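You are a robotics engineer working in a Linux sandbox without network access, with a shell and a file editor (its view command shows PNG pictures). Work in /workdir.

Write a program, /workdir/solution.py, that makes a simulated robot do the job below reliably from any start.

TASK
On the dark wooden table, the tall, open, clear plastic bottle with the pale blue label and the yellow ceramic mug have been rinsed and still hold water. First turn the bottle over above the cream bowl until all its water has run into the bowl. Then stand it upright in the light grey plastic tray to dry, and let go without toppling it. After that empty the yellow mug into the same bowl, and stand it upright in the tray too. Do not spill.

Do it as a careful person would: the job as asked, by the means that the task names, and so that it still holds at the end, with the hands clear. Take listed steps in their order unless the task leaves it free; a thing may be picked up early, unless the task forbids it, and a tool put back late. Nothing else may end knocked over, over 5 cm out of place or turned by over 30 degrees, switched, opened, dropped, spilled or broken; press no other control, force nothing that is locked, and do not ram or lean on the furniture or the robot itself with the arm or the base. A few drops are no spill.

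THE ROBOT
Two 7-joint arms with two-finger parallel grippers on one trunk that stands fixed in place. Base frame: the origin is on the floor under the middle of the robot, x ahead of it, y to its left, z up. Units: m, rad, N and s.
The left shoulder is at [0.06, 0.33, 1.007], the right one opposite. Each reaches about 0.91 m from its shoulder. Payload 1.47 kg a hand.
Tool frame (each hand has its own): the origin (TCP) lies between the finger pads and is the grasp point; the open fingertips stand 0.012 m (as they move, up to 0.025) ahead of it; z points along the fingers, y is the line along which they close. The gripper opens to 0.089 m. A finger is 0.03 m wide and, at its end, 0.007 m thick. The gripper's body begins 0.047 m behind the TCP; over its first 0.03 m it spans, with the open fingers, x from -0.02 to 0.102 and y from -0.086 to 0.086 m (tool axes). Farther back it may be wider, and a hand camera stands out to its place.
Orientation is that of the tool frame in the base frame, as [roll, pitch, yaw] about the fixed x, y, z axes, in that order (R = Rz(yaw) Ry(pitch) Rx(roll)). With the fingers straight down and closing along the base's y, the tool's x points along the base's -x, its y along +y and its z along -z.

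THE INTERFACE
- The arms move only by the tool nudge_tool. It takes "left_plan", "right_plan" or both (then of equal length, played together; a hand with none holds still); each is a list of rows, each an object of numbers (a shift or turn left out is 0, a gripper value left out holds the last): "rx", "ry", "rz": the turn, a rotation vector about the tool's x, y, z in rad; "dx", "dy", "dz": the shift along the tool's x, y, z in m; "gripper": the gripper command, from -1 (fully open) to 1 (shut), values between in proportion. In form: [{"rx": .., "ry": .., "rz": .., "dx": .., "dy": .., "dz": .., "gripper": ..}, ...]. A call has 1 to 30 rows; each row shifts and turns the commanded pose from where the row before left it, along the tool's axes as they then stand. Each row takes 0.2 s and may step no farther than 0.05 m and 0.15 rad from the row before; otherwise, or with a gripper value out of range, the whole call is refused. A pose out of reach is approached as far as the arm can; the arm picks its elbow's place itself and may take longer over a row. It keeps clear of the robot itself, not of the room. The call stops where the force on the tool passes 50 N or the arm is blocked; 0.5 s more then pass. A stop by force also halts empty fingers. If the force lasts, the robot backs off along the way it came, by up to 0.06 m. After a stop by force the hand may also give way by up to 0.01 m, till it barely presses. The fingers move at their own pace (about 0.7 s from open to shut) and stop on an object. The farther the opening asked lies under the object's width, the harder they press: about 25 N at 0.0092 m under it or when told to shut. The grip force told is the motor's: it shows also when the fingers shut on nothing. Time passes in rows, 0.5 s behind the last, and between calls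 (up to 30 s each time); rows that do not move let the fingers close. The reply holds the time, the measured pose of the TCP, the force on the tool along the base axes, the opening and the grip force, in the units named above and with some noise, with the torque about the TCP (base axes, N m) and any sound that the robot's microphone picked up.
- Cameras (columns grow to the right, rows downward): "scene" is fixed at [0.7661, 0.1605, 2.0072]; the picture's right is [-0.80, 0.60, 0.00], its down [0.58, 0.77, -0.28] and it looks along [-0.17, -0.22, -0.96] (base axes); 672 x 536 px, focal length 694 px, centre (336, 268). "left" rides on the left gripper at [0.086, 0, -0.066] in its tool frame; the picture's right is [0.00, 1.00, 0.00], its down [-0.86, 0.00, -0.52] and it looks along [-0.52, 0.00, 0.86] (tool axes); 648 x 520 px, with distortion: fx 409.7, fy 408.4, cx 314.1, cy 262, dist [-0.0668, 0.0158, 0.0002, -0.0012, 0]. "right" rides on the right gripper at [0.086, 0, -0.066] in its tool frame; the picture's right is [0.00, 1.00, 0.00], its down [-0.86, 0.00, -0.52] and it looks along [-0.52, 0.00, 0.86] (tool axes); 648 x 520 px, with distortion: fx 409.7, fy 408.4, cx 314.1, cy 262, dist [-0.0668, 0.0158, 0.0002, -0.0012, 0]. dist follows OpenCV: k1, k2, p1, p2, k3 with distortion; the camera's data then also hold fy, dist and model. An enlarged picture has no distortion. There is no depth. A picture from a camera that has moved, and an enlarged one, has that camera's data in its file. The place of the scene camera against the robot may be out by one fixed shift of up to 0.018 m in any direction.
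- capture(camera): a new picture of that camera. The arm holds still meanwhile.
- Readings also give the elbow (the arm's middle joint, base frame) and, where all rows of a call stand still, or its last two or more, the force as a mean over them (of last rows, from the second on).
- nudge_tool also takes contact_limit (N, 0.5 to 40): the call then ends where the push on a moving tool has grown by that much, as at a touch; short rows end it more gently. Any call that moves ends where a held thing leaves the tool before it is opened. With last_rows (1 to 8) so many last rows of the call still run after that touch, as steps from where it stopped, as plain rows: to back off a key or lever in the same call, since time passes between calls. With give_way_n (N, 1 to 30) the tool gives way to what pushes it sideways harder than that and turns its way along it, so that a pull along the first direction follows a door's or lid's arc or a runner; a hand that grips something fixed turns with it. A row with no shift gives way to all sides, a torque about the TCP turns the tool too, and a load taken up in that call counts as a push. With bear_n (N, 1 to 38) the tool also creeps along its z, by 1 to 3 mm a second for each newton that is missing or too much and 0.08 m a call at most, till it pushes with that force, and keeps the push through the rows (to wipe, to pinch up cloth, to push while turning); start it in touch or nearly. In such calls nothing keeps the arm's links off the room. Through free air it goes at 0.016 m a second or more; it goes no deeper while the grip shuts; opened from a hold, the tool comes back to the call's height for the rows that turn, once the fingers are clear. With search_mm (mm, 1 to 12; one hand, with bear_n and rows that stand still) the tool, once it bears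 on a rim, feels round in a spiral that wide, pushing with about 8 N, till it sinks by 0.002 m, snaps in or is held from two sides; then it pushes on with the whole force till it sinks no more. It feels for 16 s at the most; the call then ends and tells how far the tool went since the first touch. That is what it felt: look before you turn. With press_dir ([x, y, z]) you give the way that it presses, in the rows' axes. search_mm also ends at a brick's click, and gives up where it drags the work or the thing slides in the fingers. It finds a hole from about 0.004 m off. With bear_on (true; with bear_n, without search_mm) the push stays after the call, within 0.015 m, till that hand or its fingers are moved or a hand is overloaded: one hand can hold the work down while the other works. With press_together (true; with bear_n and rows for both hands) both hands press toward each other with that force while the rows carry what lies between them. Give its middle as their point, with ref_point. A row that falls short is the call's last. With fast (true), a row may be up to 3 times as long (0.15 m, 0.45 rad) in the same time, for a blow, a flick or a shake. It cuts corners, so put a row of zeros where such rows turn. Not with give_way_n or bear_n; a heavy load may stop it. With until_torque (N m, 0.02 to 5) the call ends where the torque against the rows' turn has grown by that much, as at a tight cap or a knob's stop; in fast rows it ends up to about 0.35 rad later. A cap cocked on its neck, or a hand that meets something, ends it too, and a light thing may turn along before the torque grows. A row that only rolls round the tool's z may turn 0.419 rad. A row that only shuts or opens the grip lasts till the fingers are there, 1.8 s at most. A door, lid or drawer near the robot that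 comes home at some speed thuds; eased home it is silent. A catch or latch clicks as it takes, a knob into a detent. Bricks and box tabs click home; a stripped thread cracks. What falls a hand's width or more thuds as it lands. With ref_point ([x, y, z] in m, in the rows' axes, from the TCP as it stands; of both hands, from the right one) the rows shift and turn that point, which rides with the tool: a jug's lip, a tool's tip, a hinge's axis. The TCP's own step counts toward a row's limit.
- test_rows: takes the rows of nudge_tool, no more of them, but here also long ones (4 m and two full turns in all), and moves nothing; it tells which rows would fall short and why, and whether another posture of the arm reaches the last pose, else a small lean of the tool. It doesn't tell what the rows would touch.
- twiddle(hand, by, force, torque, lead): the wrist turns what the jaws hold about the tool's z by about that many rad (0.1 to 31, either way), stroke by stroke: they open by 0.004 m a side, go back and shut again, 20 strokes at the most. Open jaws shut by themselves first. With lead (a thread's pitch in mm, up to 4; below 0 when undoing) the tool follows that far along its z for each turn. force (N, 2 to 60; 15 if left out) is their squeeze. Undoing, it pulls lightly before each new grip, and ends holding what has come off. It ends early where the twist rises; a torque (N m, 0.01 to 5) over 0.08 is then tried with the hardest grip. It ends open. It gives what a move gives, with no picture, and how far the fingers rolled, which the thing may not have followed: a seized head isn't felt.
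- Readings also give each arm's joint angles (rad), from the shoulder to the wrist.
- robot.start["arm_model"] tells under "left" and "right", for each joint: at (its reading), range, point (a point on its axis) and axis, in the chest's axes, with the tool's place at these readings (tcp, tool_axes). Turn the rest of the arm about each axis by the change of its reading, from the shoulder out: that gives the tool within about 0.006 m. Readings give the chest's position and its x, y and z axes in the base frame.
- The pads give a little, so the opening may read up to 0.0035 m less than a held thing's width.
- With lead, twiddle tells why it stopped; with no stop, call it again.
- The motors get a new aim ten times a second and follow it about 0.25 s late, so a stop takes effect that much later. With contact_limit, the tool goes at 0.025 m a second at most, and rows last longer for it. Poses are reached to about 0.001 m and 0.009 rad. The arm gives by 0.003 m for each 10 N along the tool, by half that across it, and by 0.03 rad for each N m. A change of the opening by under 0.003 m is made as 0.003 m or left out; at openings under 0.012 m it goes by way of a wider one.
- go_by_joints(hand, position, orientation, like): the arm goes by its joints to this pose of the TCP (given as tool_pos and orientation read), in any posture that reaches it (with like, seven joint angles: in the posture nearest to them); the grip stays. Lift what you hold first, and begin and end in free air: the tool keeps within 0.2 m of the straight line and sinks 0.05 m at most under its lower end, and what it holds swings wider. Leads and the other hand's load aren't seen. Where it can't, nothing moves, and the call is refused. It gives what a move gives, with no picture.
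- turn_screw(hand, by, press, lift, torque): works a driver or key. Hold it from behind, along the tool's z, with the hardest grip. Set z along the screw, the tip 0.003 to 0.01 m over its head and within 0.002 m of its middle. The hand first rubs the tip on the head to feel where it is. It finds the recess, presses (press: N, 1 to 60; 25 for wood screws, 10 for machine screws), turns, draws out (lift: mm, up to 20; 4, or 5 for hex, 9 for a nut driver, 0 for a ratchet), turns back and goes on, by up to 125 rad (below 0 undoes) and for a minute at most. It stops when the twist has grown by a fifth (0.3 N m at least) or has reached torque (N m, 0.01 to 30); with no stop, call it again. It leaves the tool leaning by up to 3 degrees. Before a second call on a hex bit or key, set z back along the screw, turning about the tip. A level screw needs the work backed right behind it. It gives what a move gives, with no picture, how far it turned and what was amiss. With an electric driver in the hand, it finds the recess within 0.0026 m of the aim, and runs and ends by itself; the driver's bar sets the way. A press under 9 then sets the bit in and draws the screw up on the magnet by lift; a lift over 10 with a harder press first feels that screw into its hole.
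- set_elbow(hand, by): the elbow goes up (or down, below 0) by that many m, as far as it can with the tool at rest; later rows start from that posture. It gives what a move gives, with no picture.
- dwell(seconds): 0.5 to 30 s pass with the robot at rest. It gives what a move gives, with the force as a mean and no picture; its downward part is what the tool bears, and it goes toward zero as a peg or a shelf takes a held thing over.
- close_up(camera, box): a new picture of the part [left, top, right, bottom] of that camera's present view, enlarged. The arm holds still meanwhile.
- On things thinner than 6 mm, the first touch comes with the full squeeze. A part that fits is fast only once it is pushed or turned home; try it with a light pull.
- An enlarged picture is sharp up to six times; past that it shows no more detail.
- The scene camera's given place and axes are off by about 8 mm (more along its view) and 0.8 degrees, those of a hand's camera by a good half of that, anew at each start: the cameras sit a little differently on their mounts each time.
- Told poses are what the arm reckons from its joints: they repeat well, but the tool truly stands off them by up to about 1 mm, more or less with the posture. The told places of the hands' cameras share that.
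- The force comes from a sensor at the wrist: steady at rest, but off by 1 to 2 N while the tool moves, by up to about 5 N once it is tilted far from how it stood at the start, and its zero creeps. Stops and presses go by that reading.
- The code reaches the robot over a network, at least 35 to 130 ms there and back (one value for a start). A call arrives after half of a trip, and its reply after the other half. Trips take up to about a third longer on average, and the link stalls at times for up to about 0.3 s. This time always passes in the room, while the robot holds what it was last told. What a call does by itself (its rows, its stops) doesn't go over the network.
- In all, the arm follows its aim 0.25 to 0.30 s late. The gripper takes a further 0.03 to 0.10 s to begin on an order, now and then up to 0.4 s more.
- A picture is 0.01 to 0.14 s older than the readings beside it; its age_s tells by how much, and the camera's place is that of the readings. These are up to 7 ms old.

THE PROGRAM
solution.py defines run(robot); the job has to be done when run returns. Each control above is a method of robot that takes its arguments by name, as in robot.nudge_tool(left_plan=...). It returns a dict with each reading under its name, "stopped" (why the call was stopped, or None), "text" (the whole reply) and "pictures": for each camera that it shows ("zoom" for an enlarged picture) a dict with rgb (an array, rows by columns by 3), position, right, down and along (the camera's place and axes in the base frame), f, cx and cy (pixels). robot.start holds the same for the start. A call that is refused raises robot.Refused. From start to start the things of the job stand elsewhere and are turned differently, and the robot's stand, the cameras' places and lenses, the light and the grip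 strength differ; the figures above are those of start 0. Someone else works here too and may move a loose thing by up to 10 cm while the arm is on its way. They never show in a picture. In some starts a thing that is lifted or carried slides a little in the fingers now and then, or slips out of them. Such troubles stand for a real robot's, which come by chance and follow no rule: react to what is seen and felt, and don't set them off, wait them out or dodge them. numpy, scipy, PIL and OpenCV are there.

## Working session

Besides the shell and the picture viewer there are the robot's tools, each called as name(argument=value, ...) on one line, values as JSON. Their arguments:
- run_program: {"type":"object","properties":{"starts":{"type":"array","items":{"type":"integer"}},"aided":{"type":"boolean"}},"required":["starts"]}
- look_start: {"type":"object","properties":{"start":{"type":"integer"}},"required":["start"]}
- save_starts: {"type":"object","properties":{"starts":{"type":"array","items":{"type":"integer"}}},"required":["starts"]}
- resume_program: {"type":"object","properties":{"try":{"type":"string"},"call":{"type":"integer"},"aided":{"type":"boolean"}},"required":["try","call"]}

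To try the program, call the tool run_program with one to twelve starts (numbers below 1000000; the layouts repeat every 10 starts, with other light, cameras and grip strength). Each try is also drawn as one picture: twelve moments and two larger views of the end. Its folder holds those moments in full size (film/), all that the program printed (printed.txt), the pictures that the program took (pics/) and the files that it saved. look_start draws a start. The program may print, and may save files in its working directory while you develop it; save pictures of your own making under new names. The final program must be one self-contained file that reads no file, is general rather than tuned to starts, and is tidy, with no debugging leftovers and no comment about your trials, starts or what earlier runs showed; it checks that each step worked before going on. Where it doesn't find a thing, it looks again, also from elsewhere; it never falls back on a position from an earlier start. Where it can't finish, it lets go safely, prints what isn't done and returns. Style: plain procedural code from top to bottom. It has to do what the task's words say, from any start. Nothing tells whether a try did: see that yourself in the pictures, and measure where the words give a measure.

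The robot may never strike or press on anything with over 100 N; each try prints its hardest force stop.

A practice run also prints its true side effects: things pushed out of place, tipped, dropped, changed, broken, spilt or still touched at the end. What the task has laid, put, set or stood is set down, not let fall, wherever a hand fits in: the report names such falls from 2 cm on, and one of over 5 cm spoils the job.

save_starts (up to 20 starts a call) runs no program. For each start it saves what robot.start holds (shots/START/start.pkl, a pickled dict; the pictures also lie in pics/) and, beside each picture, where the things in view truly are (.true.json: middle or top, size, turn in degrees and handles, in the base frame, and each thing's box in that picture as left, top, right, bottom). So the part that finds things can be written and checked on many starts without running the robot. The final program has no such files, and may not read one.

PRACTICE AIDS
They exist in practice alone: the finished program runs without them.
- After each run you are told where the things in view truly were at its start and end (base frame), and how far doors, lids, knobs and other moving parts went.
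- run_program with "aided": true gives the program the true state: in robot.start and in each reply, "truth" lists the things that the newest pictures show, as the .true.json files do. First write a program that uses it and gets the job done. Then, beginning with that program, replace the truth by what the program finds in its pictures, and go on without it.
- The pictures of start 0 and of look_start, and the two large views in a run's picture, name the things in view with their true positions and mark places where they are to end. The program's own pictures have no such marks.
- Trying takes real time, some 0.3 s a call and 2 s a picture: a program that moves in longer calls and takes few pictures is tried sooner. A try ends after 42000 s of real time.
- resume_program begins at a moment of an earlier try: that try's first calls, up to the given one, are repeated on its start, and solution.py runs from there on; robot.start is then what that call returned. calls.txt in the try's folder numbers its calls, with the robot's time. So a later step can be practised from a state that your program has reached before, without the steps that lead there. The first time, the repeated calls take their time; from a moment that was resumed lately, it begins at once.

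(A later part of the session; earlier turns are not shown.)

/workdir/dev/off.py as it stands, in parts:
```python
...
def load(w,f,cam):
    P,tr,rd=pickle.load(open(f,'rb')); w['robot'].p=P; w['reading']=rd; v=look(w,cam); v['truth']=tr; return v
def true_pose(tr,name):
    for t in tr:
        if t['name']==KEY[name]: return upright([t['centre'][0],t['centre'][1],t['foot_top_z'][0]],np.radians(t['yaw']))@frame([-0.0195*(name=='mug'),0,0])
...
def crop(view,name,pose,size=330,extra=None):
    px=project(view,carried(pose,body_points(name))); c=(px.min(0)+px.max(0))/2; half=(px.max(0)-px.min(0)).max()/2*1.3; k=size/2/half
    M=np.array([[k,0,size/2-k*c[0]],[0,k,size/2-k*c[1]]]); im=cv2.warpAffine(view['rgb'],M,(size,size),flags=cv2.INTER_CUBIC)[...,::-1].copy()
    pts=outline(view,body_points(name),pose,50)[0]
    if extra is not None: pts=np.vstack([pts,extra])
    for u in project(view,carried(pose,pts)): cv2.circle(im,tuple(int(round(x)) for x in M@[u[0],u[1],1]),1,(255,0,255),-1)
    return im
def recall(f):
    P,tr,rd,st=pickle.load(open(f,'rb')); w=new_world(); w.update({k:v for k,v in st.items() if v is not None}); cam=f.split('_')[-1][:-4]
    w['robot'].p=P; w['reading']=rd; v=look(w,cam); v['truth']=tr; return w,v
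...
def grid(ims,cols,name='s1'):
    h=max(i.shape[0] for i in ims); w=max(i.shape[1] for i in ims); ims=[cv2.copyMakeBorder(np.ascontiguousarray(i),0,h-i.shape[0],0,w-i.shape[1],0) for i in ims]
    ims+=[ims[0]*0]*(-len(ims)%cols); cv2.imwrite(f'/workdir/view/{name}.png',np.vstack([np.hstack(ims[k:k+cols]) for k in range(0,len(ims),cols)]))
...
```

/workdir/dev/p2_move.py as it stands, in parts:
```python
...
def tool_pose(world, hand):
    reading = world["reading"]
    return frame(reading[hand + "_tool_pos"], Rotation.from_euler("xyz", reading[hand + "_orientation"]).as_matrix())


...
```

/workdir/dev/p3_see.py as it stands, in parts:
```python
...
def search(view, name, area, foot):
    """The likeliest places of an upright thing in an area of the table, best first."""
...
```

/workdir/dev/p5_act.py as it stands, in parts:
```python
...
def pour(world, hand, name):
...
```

View /workdir/runs/010_start35/film.png

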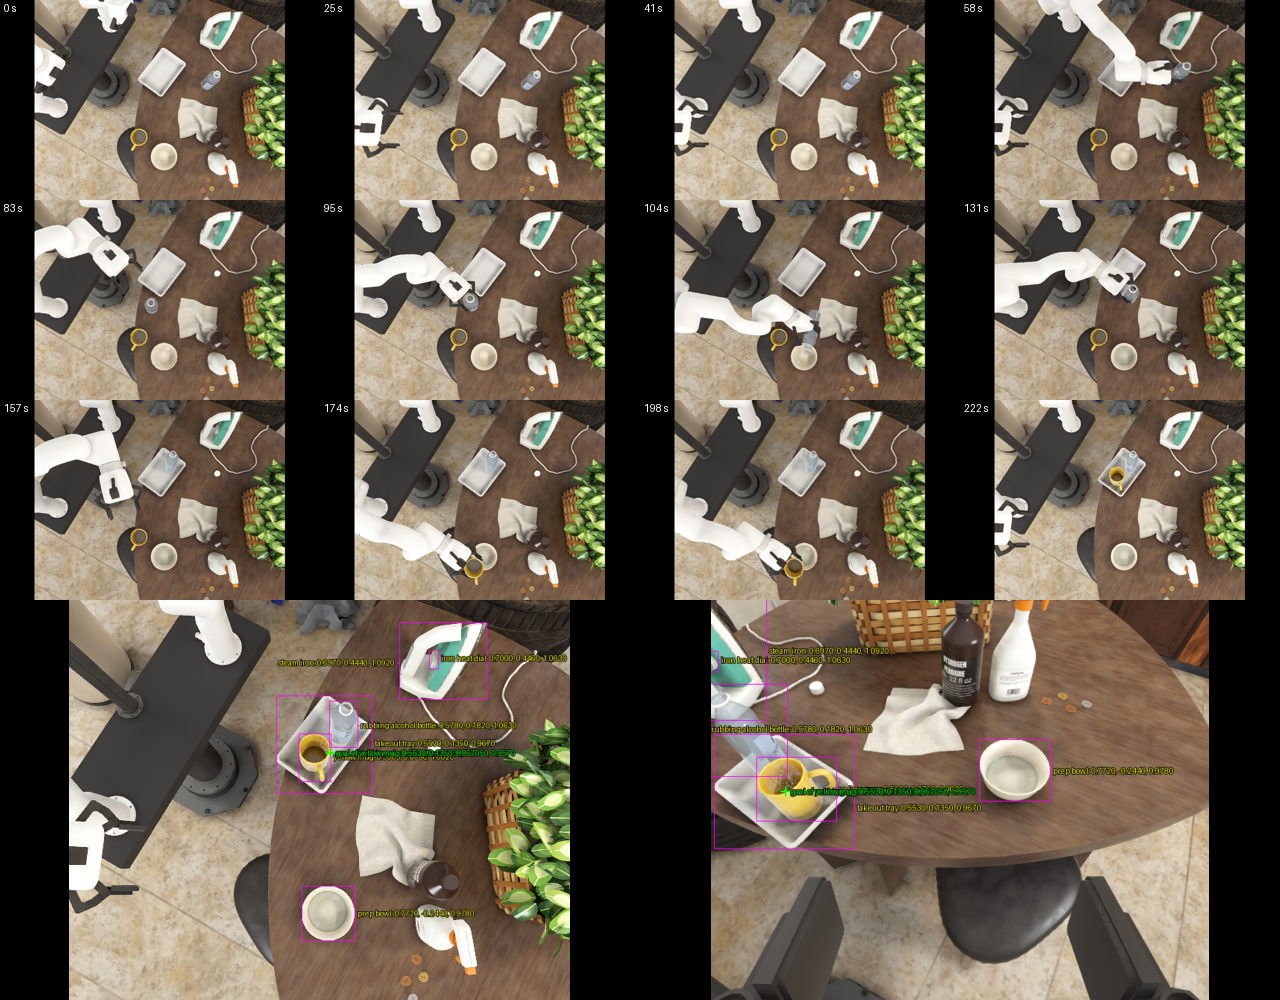

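```bash
cd /workdir && tail -n +1 runs/010_start35/log.txt | grep -v sight | cut -c1-210
```

```text
  ## home ['left'] n3 tot 0.8 room 0.030 arm 0.200 spare 0.65 step 0.12 {}  0.2s
      q 23:[ 0.2 -0.9 -0.1  2.1 -0.1  0.8 -0. ]
  2 t7 l 29 [0.42 0.33 1.36] q[ 0.2 -0.9 -0.1  2.1 -0.   0.8 -0.1] F[-0.4, -0.3, -0.5] op 0.0888 0.0  
  ## home ['right'] n3 tot 0.7 room 0.030 arm 0.212 spare 0.69 step 0.10 {}  0.2s
      q 23:[ 0.1 -0.8 -0.1  2.1  0.4  0.9 -0.6]
  5 t15 r 27 [ 0.42  -0.291  1.36 ] q[ 0.1 -0.8 -0.1  2.1  0.4  0.9 -0.6] F[0.1, -0.1, -0.1] op 0.0888 0.2  
  7 t18 l 4 [0.463 0.325 1.384] q[ 1.1 -0.9 -0.4  1.9 -0.9  1.1  0.5] F[-0.2, -0.2, -0.1] op 0.0888 0.0  
  9 t20 l 5 [0.393 0.29  1.348] q[ 1.  -1.1 -0.3  2.2 -0.8  1.1  0.6] F[-0.1, -0.2, -0.1] op 0.0888 0.1  
 11 t22 l 5 [0.404 0.375 1.347] q[ 1.  -1.2 -0.4  2.1 -0.9  1.2  0.4] F[0.1, -0.4, -0.4] op 0.0888 0.0  
 13 t23 l 4 [0.42  0.33  1.361] q[ 1.  -1.1 -0.4  2.1 -0.9  1.1  0.5] F[0.4, -0.3, 0.0] op 0.0888 0.1  
  cal left 0.9540229885057471 [ 1.093  0.301 -8.231]
 15 t25 r 4 [ 0.459 -0.27   1.385] q[ 1.3 -1.  -0.5  1.9 -0.8  1.1  0.3] F[0.1, 0.0, -0.2] op 0.0888 0.1  
 17 t27 r 5 [ 0.419 -0.339  1.348] q[ 1.2 -1.2 -0.5  2.1 -0.8  1.2  0.2] F[0.2, 0.2, -0.2] op 0.0888 0.0  
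 19 t29 r 5 [ 0.382 -0.26   1.347] q[ 1.2 -1.2 -0.3  2.2 -0.8  1.1  0.4] F[0.1, -0.1, -0.2] op 0.0888 0.0  
 21 t30 r 4 [ 0.42  -0.29   1.361] q[ 1.2 -1.1 -0.4  2.1 -0.8  1.1  0.3] F[-0.1, 0.1, -0.4] op 0.0888 0.1  
  cal right 0.9642857142857143 [-1.702 -4.765 -5.162]
  == bottle [0.802 0.197 0.95 ] yaw 0 err [ 6.494 -0.075] call 23 10.8s
  == mug [ 0.618 -0.223  0.95 ] yaw -88 err [-1.665 -3.284] call 23 10.8s
  == bowl [ 0.775 -0.246  0.95 ] yaw 0 err [ 3.056 -1.852] call 23 10.8s
  == tray [0.557 0.135 0.95 ] yaw 82 err [3.95 0.26] call 23 10.8s
  ## grasp ['left', 'bottle'] n22 tot 1.1 room 0.018 arm 0.058 spare 0.84 step 0.15 {}  0.4s
      q 9:[ 0.8  0.1 -0.1  1.5 -1.5  1.2  1.6] 19:[ 0.7  0.4 -0.2  1.8 -1.7  1.1  2.2] 27:[ 0.5  0.5 -0.2  1.4 -1.6  0.8  1.9]
 25 t44 l 13 [0.647 0.107 1.309] q[ 0.7  0.1 -0.1  1.5 -1.5  1.2  1.6] F[0.6, 0.2, -0.2] op 0.0888 0.1  
  == bottle [0.803 0.199 0.95 ] yaw 0 err [6.564 1.558] call 26 0.1s
 27 t46 l 8 [0.689 0.133 1.161] q[ 0.7  0.2 -0.1  1.8 -1.6  1.1  2. ] F[0.2, -0.3, 0.5] op 0.0888 0.0  
  == bottle [0.803 0.199 0.95 ] yaw 0 err [6.569 1.526] call 28 0.1s
 29 t48 l 6 [0.716 0.146 1.06 ] q[ 0.7  0.4 -0.2  1.8 -1.7  1.1  2.2] F[0.2, -0.4, 0.1] op 0.0888 0.0  
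  == bottle [0.798 0.198 0.95 ] yaw 0 err [2.392 1.416] call 30 0.1s
 31 t50 l 4 [0.747 0.169 1.057] q[ 0.6  0.4 -0.2  1.7 -1.8  1.   2.2] F[0.1, -0.4, 0.1] op 0.0888 0.0  
  == bottle [0.798 0.198 0.95 ] yaw 0 err [2.069 1.307] call 32 0.1s
 33 t52 l 7 [0.798 0.198 1.049] q[ 0.5  0.6 -0.2  1.5 -1.8  0.9  2.2] F[0.2, -0.4, 0.1] op 0.0888 0.1  
 34 t54 l 3 [0.797 0.198 1.049] q[ 0.5  0.6 -0.2  1.5 -1.8  0.9  2.2] F[0.0, -0.4, 0.2] op 0.0576 28.0  
 35 t56 l 10 [0.799 0.198 1.17 ] q[ 0.5  0.5 -0.2  1.4 -1.6  0.8  1.9] F[0.1, -0.2, -1.1] op 0.0576 26.9   inhand [ 0.002 -0.352 -0.97 ] tilt 0 vs 0
  ** pick_up done, call 35
  == bowl [ 0.775 -0.246  0.95 ] yaw 0 err [ 2.818 -1.674] call 36 0.1s
  !! plan_pour ['left', 'bottle'] the left arm has no clear way
  !! pour ['left', 'bottle'] the left arm has no clear way
  ## set ['left', 'bottle'] n9 tot 1.0 room 0.030 arm 0.091 spare 0.86 step 0.11 {'yaw': np.float64(15.0)}  0.3s
      q 13:[ 0.9  0.3  0.   1.7 -1.6  1.2  1.9] 17:[ 0.9  0.4  0.   1.8 -1.7  1.2  2.2] 27:[ 1.1  0.2  0.1  1.5 -1.5  1.4  1.6]
  ## grasp ['right', 'bottle'] n32 tot 0.9 room 0.030 arm 0.101 spare 0.74 step 0.17 {}  0.4s
      q 9:[ 0.8 -0.2  0.2  1.9 -1.5  1.2  1.7] 19:[ 0.8 -0.   0.2  2.3 -1.7  1.3  2.3] 27:[ 0.6 -0.   0.1  2.  -1.7  1.   2. ]
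 39 t62 l 13 [ 0.601 -0.061  1.17 ] q[ 0.9  0.3  0.   1.6 -1.6  1.2  1.9] F[0.6, -0.2, -1.2] op 0.0576 26.9   inhand [-0.551 -0.288 -1.448] tilt 0 vs 0
 40 t64 l 8 [ 0.601 -0.06   1.075] q[ 0.9  0.4  0.   1.8 -1.7  1.2  2.2] F[0.3, -0.3, -1.0] op 0.0576 27.2   inhand [-0.233 -0.379 -1.389] tilt 0 vs 0
 41 t68 l 20 [ 0.6   -0.06   1.053] q[ 0.9  0.4  0.   1.8 -1.7  1.2  2.2] F[0.6, -0.5, 0.2] op 0.0572 26.8 stopped in row 18 (left hand): the force on the tool changed by as much as was asked; the commanded pos
 42 t70 l 3 [ 0.6   -0.06   1.053] q[ 0.9  0.4  0.   1.8 -1.7  1.2  2.2] F[0.5, -0.1, 0.2] op 0.0884 0.0  
 43 t72 l 10 [ 0.503 -0.085  1.063] q[ 1.   0.3  0.1  1.9 -1.6  1.4  2.2] F[0.3, -0.4, -0.1] op 0.0884 0.0  
 44 t75 l 11 [ 0.505 -0.085  1.31 ] q[ 1.   0.2  0.1  1.5 -1.5  1.4  1.6] F[0.3, -0.4, 0.0] op 0.0884 0.0  
  ## home ['left'] n3 tot 0.5 room 0.030 arm 0.157 spare 0.94 step 0.06 {}  0.2s
      q 23:[ 1.1 -1.1 -0.4  2.1 -0.9  1.2  0.6]
 46 t79 l 14 [0.418 0.329 1.359] q[ 1.1 -1.1 -0.4  2.1 -0.9  1.2  0.6] F[-0.2, -0.7, -0.1] op 0.0884 0.0  
  ** set_down done, call 46
  ** hand_over done, call 46
  ## grasp ['right', 'bottle'] n32 tot 0.9 room 0.030 arm 0.101 spare 0.74 step 0.17 {}  0.4s
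      q 9:[ 0.8 -0.2  0.2  1.9 -1.5  1.2  1.7] 19:[ 0.8 -0.   0.2  2.3 -1.7  1.3  2.3] 27:[ 0.6 -0.   0.1  2.  -1.7  1.   2. ]
 48 t82 r 12 [ 0.504 -0.034  1.31 ] q[ 0.8 -0.2  0.2  1.9 -1.5  1.2  1.7] F[-0.3, 0.7, -0.1] op 0.0888 0.1  
  == bottle [ 0.599 -0.06   0.95 ] yaw -15 err [0.498 0.242] call 49 0.1s
 50 t85 r 8 [ 0.503 -0.035  1.16 ] q[ 0.8 -0.2  0.2  2.2 -1.6  1.2  2. ] F[0.0, 0.3, 0.2] op 0.0888 0.0  
  == bottle [ 0.599 -0.06   0.95 ] yaw -15 err [0.476 0.195] call 51 0.1s
 52 t87 r 6 [ 0.504 -0.035  1.06 ] q[ 0.8 -0.   0.2  2.3 -1.7  1.3  2.3] F[-0.2, 0.1, 0.2] op 0.0888 0.0  
  == bottle [ 0.602 -0.06   0.95 ] yaw -15 err [2.923 0.333] call 53 0.1s
 54 t89 r 4 [ 0.545 -0.044  1.056] q[ 0.7  0.1  0.2  2.2 -1.8  1.2  2.3] F[0.1, 0.2, -0.1] op 0.0888 0.1  
  == bottle [ 0.602 -0.06   0.95 ] yaw -15 err [2.77 0.45] call 55 0.1s
 56 t91 r 7 [ 0.602 -0.059  1.05 ] q[ 0.6  0.1  0.1  2.1 -1.9  1.1  2.3] F[-0.2, 0.3, 0.2] op 0.0888 0.1  
 57 t92 r 3 [ 0.602 -0.059  1.05 ] q[ 0.6  0.1  0.1  2.1 -1.9  1.1  2.3] F[-0.3, 0.4, 0.2] op 0.0572 27.5  
 58 t95 r 10 [ 0.602 -0.06   1.171] q[ 0.6 -0.   0.1  2.  -1.7  1.   2. ] F[0.0, 0.2, -1.2] op 0.0572 27.8   inhand [ 0.324  0.081 -1.709] tilt 0 vs 0
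  ** pick_up done, call 58
  == bowl [ 0.775 -0.247  0.95 ] yaw 0 err [ 3.484 -2.843] call 60 0.2s
  ## pour ['right', 'bottle'] n17 tot 1.8 room 0.030 arm 0.073 spare 0.96 step 0.22 {'yaw': np.float64(-30.0), 'side': np.float64(-45.0)} [91 58 32 14  6  1  0  0  0  0  0] 0.9s
      q 11:[ 0.4  0.3 -0.   1.6 -1.7  0.9  2. ] 29:[-0.9  0.8  1.3  1.6  0.7  0.5  1.2]
 62 t98 r 7 [ 0.697 -0.148  1.168] q[ 0.5  0.2  0.   1.8 -1.8  0.9  2. ] F[-0.1, 0.4, -0.9] op 0.0572 27.1   inhand [ 0.055  0.305 -1.431] tilt 0 vs 0
  == bowl [ 0.773 -0.25   0.95 ] yaw 0 err [ 0.652 -5.647] call 63 0.1s
 64 t100 r 6 [ 0.766 -0.211  1.167] q[ 0.5  0.3 -0.1  1.6 -1.7  0.9  2. ] F[-0.2, 0.2, -1.0] op 0.0572 27.4   inhand [-0.06   0.564 -1.704] tilt 1 vs 0
  == bowl [ 0.772 -0.251  0.95 ] yaw 0 err [ 0.296 -6.629] call 65 0.1s
 66 t104 r 14 [ 0.74  -0.117  1.075] q[ 0.2  0.3  0.1  1.6 -0.7  0.5  2. ] F[0.0, 0.1, -1.1] op 0.0572 27.5   inhand [ 1.028  0.924 -1.517] tilt 64 vs 64
  == bowl [ 0.773 -0.25   0.95 ] yaw 0 err [ 0.595 -6.46 ] call 67 0.1s
 68 t109 r 20 [ 0.739 -0.112  1.053] q[-0.1  0.4  0.5  1.7 -0.1  0.3  1.6] F[0.1, 0.1, -1.3] op 0.0572 27.3   inhand [ 2.328  1.169 -1.154] tilt 92 vs 92
 69 t114 r 19 [ 0.746 -0.133  1.091] q[-0.6  0.5  1.   1.7  0.4  0.4  1.3] F[0.0, 0.4, -0.5] op 0.0572 26.8   inhand [ 1.998  0.555 -1.644] tilt 118 vs 119
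 70 t117 r 13 [ 0.76  -0.191  1.135] q[-0.9  0.8  1.3  1.6  0.8  0.5  1.2] F[0.0, 0.1, -0.9] op 0.0572 26.6   inhand [ 2.274  1.275 -1.714] tilt 155 vs 155
 71 t120 r 15 [ 0.76  -0.19   1.135] q[-0.9  0.8  1.3  1.6  0.8  0.5  1.2] F[-0.1, 0.2, -0.8] op 0.0572 27.2   inhand [ 3.025  1.361 -1.81 ] tilt 155 vs 155
 72 t127 r 30 [ 0.766 -0.211  1.166] q[ 0.5  0.3 -0.2  1.6 -1.7  0.9  2. ] F[0.1, 0.5, -0.5] op 0.0572 27.0   inhand [ 0.189  0.428 -2.022] tilt 0 vs 0
  ** pour done, call 72
  == tray [0.557 0.136 0.95 ] yaw 83 err [3.916 0.867] call 73 0.1s
  ## set ['right', 'bottle'] n51 tot -19.9 room 0.012 arm 0.096 spare 0.82 step 0.11 {'yaw': np.float64(7.0)}  0.8s
      q 13:[ 0.9  0.4  0.1  1.5 -1.8  0.9  1.9] 17:[ 0.9  0.5  0.1  1.7 -1.9  0.9  2.2] 27:[ 1.   0.1  0.2  1.5 -1.5  1.   1.6]
 75 t131 r 11 [0.659 0.015 1.169] q[ 0.7  0.2  0.   1.7 -1.8  0.9  2. ] F[0.1, 0.0, -0.5] op 0.0572 26.8   inhand [-0.503  0.402 -1.948] tilt 0 vs 0
  == tray [0.556 0.139 0.95 ] yaw 82 err [2.671 4.211] call 76 0.1s
 77 t134 r 9 [0.58  0.184 1.174] q[ 0.8  0.4  0.1  1.5 -1.8  0.9  1.9] F[-0.1, 0.0, -0.5] op 0.0572 26.7   inhand [-0.279 -0.428 -1.755] tilt 0 vs 0
  == tray [0.555 0.135 0.95 ] yaw 81 err [ 2.375 -0.381] call 78 0.1s
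 79 t136 r 8 [0.579 0.182 1.078] q[ 0.9  0.4  0.1  1.7 -1.9  0.9  2.2] F[0.0, 0.1, -0.4] op 0.0572 26.5   inhand [ 0.596 -0.245 -2.06 ] tilt 0 vs 0
 80 t141 r 20 [0.579 0.183 1.054] q[ 0.9  0.5  0.1  1.7 -2.   0.9  2.2] F[0.4, 0.2, 0.7] op 0.0572 26.9 stopped in row 20 (right hand): the force on the tool changed by as much as was asked; the commanded pose 
 81 t142 r 3 [0.579 0.183 1.054] q[ 0.9  0.5  0.1  1.7 -2.   0.9  2.2] F[0.2, 0.0, 0.1] op 0.0884 0.0  
 82 t145 r 10 [0.481 0.169 1.063] q[ 1.   0.3  0.2  1.9 -1.9  1.1  2.2] F[0.0, 0.2, -0.1] op 0.0884 0.1  
 83 t148 r 11 [0.48 0.17 1.31] q[ 0.9  0.1  0.2  1.5 -1.5  1.   1.6] F[0.1, 0.2, -0.2] op 0.0884 0.1  
  ## home ['right'] n3 tot 0.5 room 0.030 arm 0.149 spare 0.91 step 0.06 {}  0.3s
      q 23:[ 1.2 -1.1 -0.4  2.1 -0.7  1.1  0.3]
 85 t152 r 16 [ 0.418 -0.289  1.359] q[ 1.2 -1.1 -0.4  2.1 -0.8  1.1  0.3] F[0.1, 0.1, -0.2] op 0.0884 0.1  
  ** set_down done, call 86
  ** stand_in_tray done, call 86
  ## grasp ['right', 'mug'] n9 tot 0.8 room 0.030 arm 0.105 spare 0.86 step 0.16 {}  0.4s
      q 9:[ 0.8  0.   0.1  1.6 -1.3  1.6  1.6] 19:[ 0.7  0.1  0.   2.1 -1.3  1.4  2.2] 27:[ 0.6  0.  -0.1  1.9 -1.4  1.3  1.9]
 88 t157 r 15 [ 0.548 -0.153  1.31 ] q[ 0.8  0.   0.1  1.5 -1.3  1.6  1.6] F[0.0, 0.5, -0.1] op 0.0884 0.0  
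  == mug [ 0.621 -0.22   0.95 ] yaw -91 err [ 1.309 -0.369] call 89 0.1s
 90 t160 r 8 [ 0.548 -0.153  1.151] q[ 0.7 -0.   0.1  1.9 -1.3  1.5  1.9] F[-0.1, 0.2, 0.1] op 0.0884 0.1  
  == mug [ 0.621 -0.22   0.95 ] yaw -91 err [ 1.302 -0.399] call 91 0.1s
 92 t162 r 6 [ 0.547 -0.153  1.047] q[ 0.7  0.1  0.1  2.1 -1.3  1.4  2.2] F[0.0, 0.1, 0.1] op 0.0884 0.1  
  == mug [ 0.62  -0.218  0.95 ] yaw -91 err [0.412 1.605] call 93 0.1s
 94 t163 r 4 [ 0.577 -0.174  1.035] q[ 0.7  0.1  0.   2.1 -1.4  1.3  2.2] F[-0.2, 0.2, 0.1] op 0.0884 0.0  
  == mug [ 0.62  -0.218  0.95 ] yaw -91 err [0.333 1.416] call 95 0.1s
 96 t166 r 7 [ 0.618 -0.215  1.018] q[ 0.6  0.2 -0.   2.  -1.5  1.2  2.2] F[0.0, 0.2, -0.1] op 0.0884 0.0  
 97 t167 r 3 [ 0.618 -0.215  1.018] q[ 0.6  0.2 -0.   2.1 -1.5  1.2  2.2] F[0.0, 0.1, 0.7] op 0.0784 28.3  
 98 t170 r 10 [ 0.618 -0.215  1.137] q[ 0.6  0.  -0.   1.9 -1.4  1.3  1.9] F[0.1, 0.1, -3.3] op 0.0784 27.8   inhand [-0.702 -0.315  1.478] tilt 0 vs 0
  ** pick_up done, call 98
  == bowl [ 0.778 -0.244  0.95 ] yaw 0 err [5.968 0.114] call 99 0.1s
  ## pour ['right', 'mug'] n27 tot 2.6 room 0.030 arm 0.122 spare 0.45 step 0.46 {'yaw': np.float64(-7.0), 'side': np.float64(60.0)} [64 47 33 26 20 16 12  9  7  4  3] 0.9s
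      q 11:[ 0.3  0.2 -0.3  1.8 -2.   0.1  2.1] 29:[ 0.5  0.8 -0.2  1.  -1.2  1.5 -0.4]
101 t173 r 6 [ 0.687 -0.26   1.135] q[ 0.4  0.  -0.2  2.  -1.6  0.6  1.9] F[-0.1, 0.3, -3.0] op 0.0784 27.8   inhand [-0.528 -0.967  1.348] tilt 0 vs 0
  == bowl [ 0.774 -0.248  0.95 ] yaw 0 err [ 1.722 -4.251] call 102 0.1s
103 t174 r 5 [ 0.739 -0.29   1.133] q[ 0.2  0.2 -0.3  1.8 -2.   0.1  2.1] F[0.1, -0.1, -3.6] op 0.0784 27.8   inhand [-0.8   -1.48   0.651] tilt 1 vs 0
  == bowl [ 0.773 -0.247  0.95 ] yaw 0 err [ 1.475 -3.276] call 104 0.1s
105 t177 r 10 [ 0.733 -0.297  1.111] q[ 0.4  0.2 -0.3  1.8 -1.   0.5  0.6] F[0.1, -0.1, -3.3] op 0.0784 27.6   inhand [ 0.497 -1.534  1.545] tilt 42 vs 42
  == bowl [ 0.774 -0.248  0.95 ] yaw 0 err [ 1.73  -3.689] call 106 0.1s
107 t182 r 20 [ 0.739 -0.291  1.075] q[ 0.5  0.4 -0.2  1.6 -1.   0.9  0.2] F[-0.1, 0.1, -3.2] op 0.0784 27.5   inhand [ 0.723 -1.878  1.272] tilt 71 vs 71
108 t187 r 20 [ 0.749 -0.276  1.073] q[ 0.5  0.6 -0.2  1.3 -1.1  1.3 -0.1] F[-0.1, 0.2, -3.0] op 0.078 26.0   inhand [ 2.031 -0.964  2.768] tilt 98 vs 99
109 t189 r 9 [ 0.759 -0.263  1.073] q[ 0.6  0.8 -0.3  1.  -1.1  1.5 -0.5] F[0.1, 0.4, -2.9] op 0.0772 24.4   inhand [ 3.991 -0.314  3.568] tilt 119 vs 120
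110 t193 r 15 [ 0.759 -0.264  1.073] q[ 0.6  0.8 -0.3  1.  -1.1  1.5 -0.5] F[-0.1, 0.1, -2.8] op 0.0772 23.9   inhand [ 3.735 -0.439  3.761] tilt 119 vs 120
111 t198 r 24 [ 0.738 -0.29   1.133] q[ 0.4  0.2 -0.4  1.8 -2.   0.1  2.1] F[-0.2, -0.4, -3.0] op 0.0772 24.7   inhand [1.476 0.824 3.361] tilt 3 vs 0
  ** pour done, call 111
  == tray [0.557 0.136 0.95 ] yaw 83 err [3.613 1.016] call 112 0.1s
  ## set ['right', 'mug'] n10 tot 2.0 room 0.012 arm 0.111 spare 0.84 step 0.13 {'yaw': np.float64(7.0)}  0.3s
      q 13:[ 0.8  0.   0.1  1.9 -1.6  0.7  1.8] 17:[ 0.8  0.2  0.1  2.  -1.8  0.8  2.2] 27:[ 1.  -0.2  0.1  1.8 -1.2  1.   1.4]
114 t202 r 11 [ 0.622 -0.071  1.138] q[ 0.6 -0.1 -0.1  2.  -1.7  0.5  1.9] F[0.1, 0.0, -3.1] op 0.0772 24.1   inhand [1.569 0.896 3.357] tilt 4 vs 0
  == tray [0.555 0.139 0.95 ] yaw 82 err [2.177 4.308] call 115 0.1s
116 t204 r 9 [0.538 0.093 1.142] q[ 0.8  0.   0.1  1.9 -1.6  0.7  1.9] F[0.1, 0.2, -3.2] op 0.0772 23.9   inhand [1.439 0.518 2.92 ] tilt 4 vs 0
  == tray [0.556 0.135 0.95 ] yaw 82 err [ 2.693 -0.389] call 117 0.1s
118 t207 r 8 [0.537 0.092 1.046] q[ 0.8  0.2  0.1  2.  -1.8  0.8  2.1] F[0.1, -0.1, -3.1] op 0.0772 24.4   inhand [0.977 0.916 2.981] tilt 3 vs 0
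119 t211 r 20 [0.536 0.092 1.023] q[ 0.9  0.2  0.   2.  -1.8  0.8  2.2] F[0.8, 0.2, -0.3] op 0.0772 24.4 stopped in row 19 (right hand): the force on the tool changed by as much as was asked; the commanded pose
120 t213 r 3 [0.536 0.092 1.023] q[ 0.9  0.2  0.   2.  -1.8  0.8  2.2] F[0.1, 0.0, -0.1] op 0.0888 0.1  
121 t215 r 10 [0.441 0.08  1.053] q[ 1.  -0.1  0.1  2.3 -1.7  0.9  2.1] F[0.1, 0.0, -0.2] op 0.0888 0.2  
122 t218 r 11 [0.442 0.079 1.31 ] q[ 0.9 -0.2  0.1  1.8 -1.2  1.   1.4] F[0.1, 0.1, -0.3] op 0.0888 0.2  
  ## home ['right'] n3 tot 0.5 room 0.030 arm 0.146 spare 0.90 step 0.05 {}  0.2s
      q 23:[ 1.2 -1.1 -0.4  2.1 -0.7  1.1  0.3]
124 t222 r 13 [ 0.421 -0.291  1.359] q[ 1.2 -1.1 -0.4  2.1 -0.8  1.1  0.3] F[0.1, -0.3, -0.2] op 0.0888 0.1  
  ** set_down done, call 124
  ** stand_in_tray done, call 124
```

```bash
cd /workdir && ls runs/010_start35 runs/010_start35/film runs/010_start35/pics | head -120; cat runs/010_start35/printed.txt; cat dev/sheet.py; cat dev/off.py
```

```text
runs/010_start35:
c008_left.pkl
c010_left.pkl
c012_left.pkl
c014_left.pkl
c016_right.pkl
c018_right.pkl
c020_right.pkl
c022_right.pkl
c023_scene.pkl
c026_scene.pkl
c028_scene.pkl
c030_left.pkl
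c032_left.pkl
c036_right.pkl
c037_right.pkl
c049_scene.pkl
c051_scene.pkl
c053_right.pkl
c055_right.pkl
c059_left.pkl
c060_scene.pkl
c063_scene.pkl
c065_scene.pkl
c067_scene.pkl
c073_left.pkl
c076_scene.pkl
c078_scene.pkl
c089_scene.pkl
c091_scene.pkl
c093_right.pkl
c095_right.pkl
c099_left.pkl
c102_scene.pkl
c104_scene.pkl
c106_scene.pkl
c112_left.pkl
c115_scene.pkl
c117_scene.pkl
calls.txt
film
film.png
log.txt
map.pkl
pics
printed.txt
solution.py

runs/010_start35/film:
00_0s.png
01_25s.png
02_41s.png
03_58s.png
04_83s.png
05_95s.png
06_104s.png
07_131s.png
08_157s.png
09_174s.png
10_198s.png
11_222s.png

runs/010_start35/pics:
000_left.json
000_left.png
000_right.json
000_right.png
000_scene.json
000_scene.png
010_left.json
010_left.png
013_left.json
013_left.png
015_left.json
015_left.png
017_left.json
017_left.png
020_right.json
020_right.png
022_right.json
022_right.png
024_right.json
024_right.png
027_right.json
027_right.png
028_scene.json
028_scene.png
032_scene.json
032_scene.png
034_scene.json
034_scene.png
036_left.json
036_left.png
038_left.json
038_left.png
043_right.json
043_right.png
044_right.json
044_right.png
061_scene.json
061_scene.png
063_scene.json
063_scene.png
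065_right.json
065_right.png
067_right.json
067_right.png
072_left.json
072_left.png
073_scene.json
073_scene.png
076_scene.json
076_scene.png
078_scene.json
078_scene.png
080_scene.json
080_scene.png
089_left.json
089_left.png
092_scene.json
import sys
from PIL import Image, ImageDraw
def sheet(out,files,cols=2,scale=1.0):
    ims=[]
    for f in files:
        crop=None;rot=False
        if '@' in f:
            f,c=f.split('@'); 
            if c=='r': rot=True
            else: crop=[int(x) for x in c.split(',')]
        im=Image.open(f).convert('RGB')
        if crop: im=im.crop(crop)
        if rot: im=im.rotate(180)
        im=im.resize((int(im.width*scale),int(im.height*scale)),Image.LANCZOS)
        ImageDraw.Draw(im).text((3,3),'/'.join(f.split('/')[-2:]),fill=(255,0,255)); ims.append(im)
    w=max(i.width for i in ims);h=max(i.height for i in ims)
    W=Image.new('RGB',(w*cols,h*((len(ims)+cols-1)//cols)))
    for j,i in enumerate(ims): W.paste(i,((j%cols)*w,(j//cols)*h))
    W.save(out)
if __name__=='__main__':
    sheet('/workdir/view/'+sys.argv[1]+'.png',sys.argv[4:],int(sys.argv[2]),float(sys.argv[3]))
import pickle,time,glob,warnings,sys
for f in ['p1_geom.py','p2_move.py','p3_see.py','p4_plan.py','p5_act.py']: exec(open('/workdir/dev/'+f).read())
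np.set_printoptions(precision=4,suppress=True,linewidth=190)
START=pickle.load(open('/workdir/shots/0/start.pkl','rb'))
KEY={'bottle':'rubbing alcohol bottle','mug':'yellow mug','bowl':'prep bowl','tray':'takeout tray'}
class Fake:
    def test_rows(self,**k): return {'text':'every row is in reach'}
    def capture(self,camera): return {'pictures':{camera:self.p}}
def new_world(): return dict(robot=Fake(),arms={h:arm_model(START,h) for h in HANDS},mount={c:np.eye(4) for c in ('left','right','scene')},wood={},things={},held={},emptied=set())
def load(w,f,cam):
    P,tr,rd=pickle.load(open(f,'rb')); w['robot'].p=P; w['reading']=rd; v=look(w,cam); v['truth']=tr; return v
def true_pose(tr,name):
    for t in tr:
        if t['name']==KEY[name]: return upright([t['centre'][0],t['centre'][1],t['foot_top_z'][0]],np.radians(t['yaw']))@frame([-0.0195*(name=='mug'),0,0])
def draw(im,view,name,pose,col=(255,0,255),k=1):
    pts,_=outline(view,body_points(name),pose,80)
    for u in project(view,carried(pose,pts)): cv2.circle(im,(int(round((u[0]+.5)*k-.5)),int(round((u[1]+.5)*k-.5))),1,col,-1)
def survey_views(i):
    w=new_world(); V={}
    for h in HANDS:
        V[h]=[load(w,f'/workdir/runs/006_start{i}/{h}{k}.pkl',h) for k in range(3)]
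        w['agree'+h]=calibrate_hand_camera(w,h,V[h])
    V['scene']=[load(w,f'/workdir/runs/006_start{i}/scene.pkl','scene')]
    return w,V

def crop(view,name,pose,size=330,extra=None):
    px=project(view,carried(pose,body_points(name))); c=(px.min(0)+px.max(0))/2; half=(px.max(0)-px.min(0)).max()/2*1.3; k=size/2/half
    M=np.array([[k,0,size/2-k*c[0]],[0,k,size/2-k*c[1]]]); im=cv2.warpAffine(view['rgb'],M,(size,size),flags=cv2.INTER_CUBIC)[...,::-1].copy()
    pts=outline(view,body_points(name),pose,50)[0]
    if extra is not None: pts=np.vstack([pts,extra])
    for u in project(view,carried(pose,pts)): cv2.circle(im,tuple(int(round(x)) for x in M@[u[0],u[1],1]),1,(255,0,255),-1)
    return im
def recall(f):
    P,tr,rd,st=pickle.load(open(f,'rb')); w=new_world(); w.update({k:v for k,v in st.items() if v is not None}); cam=f.split('_')[-1][:-4]
    w['robot'].p=P; w['reading']=rd; v=look(w,cam); v['truth']=tr; return w,v
def caps(run): return sorted(glob.glob(f'/workdir/runs/{run}/c[0-9]*.pkl'))
def mapim(H,things):
    im=cv2.applyColorMap(np.clip(np.sqrt(H/0.35)*255,0,255).astype('u1'),cv2.COLORMAP_JET); im[H==0]=255
    for n,T in things.items():
        b=np.column_stack(cells(carried(T,body_points(n))))[:,::-1].astype('i4')
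        cv2.polylines(im,[cv2.convexHull(b.copy())],True,(0,0,0))
    return im[130:460,100:560][::-1,::-1]
def grid(ims,cols,name='s1'):
    h=max(i.shape[0] for i in ims); w=max(i.shape[1] for i in ims); ims=[cv2.copyMakeBorder(np.ascontiguousarray(i),0,h-i.shape[0],0,w-i.shape[1],0) for i in ims]
    ims+=[ims[0]*0]*(-len(ims)%cols); cv2.imwrite(f'/workdir/view/{name}.png',np.vstack([np.hstack(ims[k:k+cols]) for k in range(0,len(ims),cols)]))
def resurvey(run):
    F=caps(run); w=new_world(); series=[]
    for k,h in enumerate(HANDS):
        series.append([load2(w,f) for f in F[4*k:4*k+4]]); calibrate_hand_camera(w,h,series[-1])
    return w,series,F
def load2(w,f):
    P,tr,rd,st=pickle.load(open(f,'rb')); w['robot'].p=P; w['reading']=rd; v=look(w,f.split('_')[-1][:-4]); v['truth']=tr; v['age']=P.get('age_s'); return v
```

```bash
cd /workdir && python - <<'E'
from PIL import Image
for f in ['00_0s','08_157s','09_174s','10_198s','11_222s']:
    print(Image.open(f'runs/010_start35/film/{f}.png').size)
a=Image.open('runs/010_start35/film.png'); b=Image.open('runs/010_start33/film.png')
W=Image.new('RGB',(1400,900))
W.paste(a.crop((700,690,1080,870)).resize((1140,540),Image.LANCZOS),(0,0))
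W.paste(b.crop((640,600,1280,1000)).resize((576,360),Image.LANCZOS),(0,540))
W.paste(b.crop((0,600,640,1000)).resize((576,360),Image.LANCZOS),(600,540))
W.save('view/s1.png')
E
ls runs/010_start35/pics | tail -24; cat runs/010_start35/pics/000_scene.json; python - <<'E'
import pickle
P,tr,rd,st=pickle.load(open('/workdir/runs/010_start35/c117_scene.pkl','rb'))
for t in tr: print(t)
E
```

```text
(640, 400)
(640, 400)
(640, 400)
(640, 400)
(640, 400)
094_scene.json
094_scene.png
107_scene.json
107_scene.png
109_scene.json
109_scene.png
111_right.json
111_right.png
113_right.json
113_right.png
118_left.json
118_left.png
121_scene.json
121_scene.png
123_scene.json
123_scene.png
125_scene.json
125_scene.png
133_left.json
133_left.png
136_scene.json
136_scene.png
138_scene.json
138_scene.png
{"position": [0.683, -0.1616, 2.0346], "right": [0.8805, 0.474, 0.0], "down": [0.4675, -0.8686, -0.1645], "along": [-0.078, 0.1449, -0.9864], "f": 537.7, "cx": 336.0, "cy": 268.0, "age_s": 0.121}{'name': 'rubbing alcohol bottle', 'centre': [0.578, 0.182, 1.063], 'size': [0.062, 0.062, 0.218], 'yaw': 82.0, 'tilt': 0, 'foot_top_z': [0.954, 1.172]}
{'name': 'prep bowl', 'centre': [0.772, -0.244, 0.978], 'size': [0.13, 0.127, 0.056], 'yaw': 59.0, 'tilt': 0, 'foot_top_z': [0.95, 1.006]}
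{'name': 'takeout tray', 'centre': [0.553, 0.135, 0.967], 'size': [0.22, 0.15, 0.035], 'yaw': 82.0, 'tilt': 0, 'foot_top_z': [0.95, 0.985]}
{'name': 'yellow mug', 'centre': [0.56, 0.081, 1.123], 'size': [0.117, 0.078, 0.095], 'yaw': -44.0, 'tilt': 4, 'foot_top_z': [1.071, 1.175], 'handles': [[0.597, 0.045, 1.132]]}
{'name': 'white rag', 'centre': [0.845, -0.001, 0.959], 'corners': [[0.977, -0.052, 0.95], [0.907, 0.114, 0.951], [0.71, 0.067, 0.951], [0.807, -0.127, 0.951]], 'top_z': 0.986, 'own_corners': [[0.71, 0.067, 0.951], [0.807, -0.127, 0.951], [0.977, -0.052, 0.95], [0.907, 0.114, 0.951]], 'lies_open': 0.74}
{'name': 'rubbing alcohol bottle cap', 'centre': [0.82, 0.28, 0.958], 'size': [0.032, 0.032, 0.016], 'yaw': -90.0, 'tilt': 0, 'foot_top_z': [0.95, 0.966]}
{'name': 'iron heat dial', 'centre': [0.7, 0.446, 1.063], 'handles': [[0.699, 0.445, 1.063]], 'moves': 'turns', 'axis': [0.93, 0.37, 0.0], 'pivot': [0.706, 0.448, 1.063], 'now': 0.0, 'shut_open': [0.0, 270.0]}
{'name': 'steam iron', 'centre': [0.697, 0.444, 1.092], 'size': [0.284, 0.116, 0.136], 'yaw': 22.0, 'tilt': 90, 'foot_top_z': [0.95, 1.234]}
{'name': 'peroxide bottle cap', 'centre': [0.952, -0.051, 1.17], 'size': [0.032, 0.032, 0.016], 'yaw': -90.0, 'tilt': 1, 'foot_top_z': [1.161, 1.178]}
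{'name': 'peroxide bottle', 'centre': [0.951, -0.051, 1.063], 'size': [0.086, 0.086, 0.223], 'yaw': -90.0, 'tilt': 1, 'foot_top_z': [0.951, 1.175]}
```

View /workdir/view/s1.png

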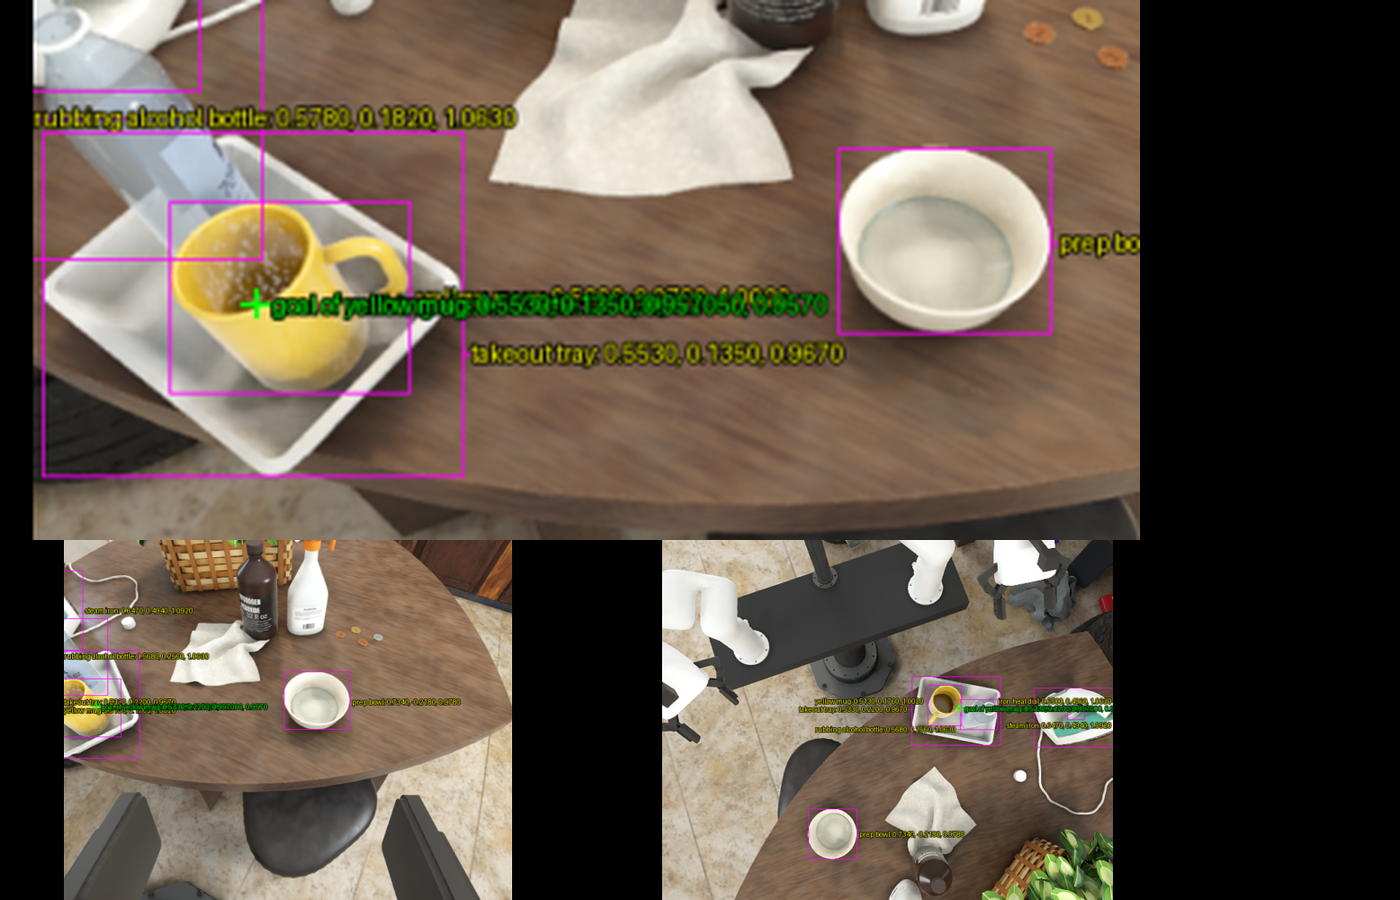

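```bash
cd /workdir/dev && cat > t20.py <<'E'
from off import *
ims=[]
for run,fs in (('010_start35',['c022_right','c089_scene','c093_right','c095_right','c104_scene','c106_scene','c112_left','c115_scene','c117_scene']),):
    for f in fs:
        w,v=recall(f'/workdir/runs/{run}/{f}.pkl')
        pose=true_pose(v['truth'],'mug') if not w['held'] else tool_pose(w,'right')@w['hold']
        ims.append(crop(v,'mug',pose,300))
for f in ['c023_scene','c089_scene','c115_scene']:
    w,v=recall(f'/workdir/runs/010_start35/{f}.pkl'); ims.append(crop(v,'bowl',true_pose(v['truth'],'bowl'),300))
grid(ims,4)
E
python t20.py
```

```text
(no output)
```

View /workdir/view/s1.png

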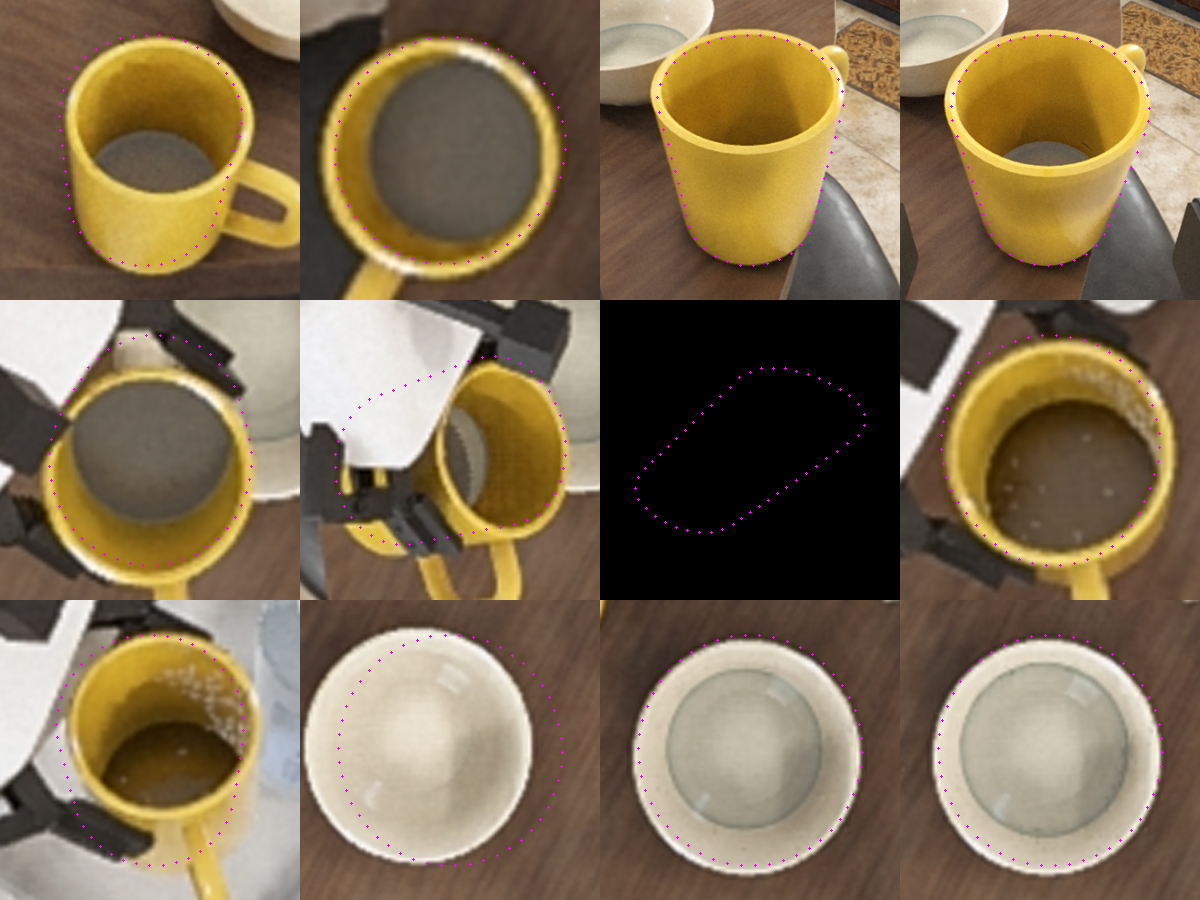

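```bash
cd /workdir/dev
cat > summ.py <<'E'
import sys,re,glob
for d in sys.argv[1:]:
    print('=====',d)
    try: print(open(d+'/printed.txt').read().strip()[-400:])
    except Exception as e: print(e)
    last=None
    for l in open(d+'/log.txt'):
        l=l.rstrip()
        if '!!' in l or 'test:' in l or 'sound' in l or 'hear' in l: print(l[:230])
        elif '##' in l and 'home' not in l: print(re.sub(r'np.float64','',l)[:190])
        m=re.search(r'inhand \[(.*?)\] tilt (\d+) vs (\d+)',l)
        if m:
            v=[float(x) for x in m.group(1).split()]
            if max(map(abs,v))>5 or abs(int(m.group(2))-int(m.group(3)))>4:
                if last is None or max(abs(a-b) for a,b in zip(v,last))>2.5: print(l[:10],l[l.index(' op '):][:20],m.group(0)); last=v
        m=re.search(r'== (\w+) .*err \[(.*?)\]',l)
        if m and max(abs(float(x)) for x in m.group(2).split())>9: print(l)
E
```

```text
(no output)
```

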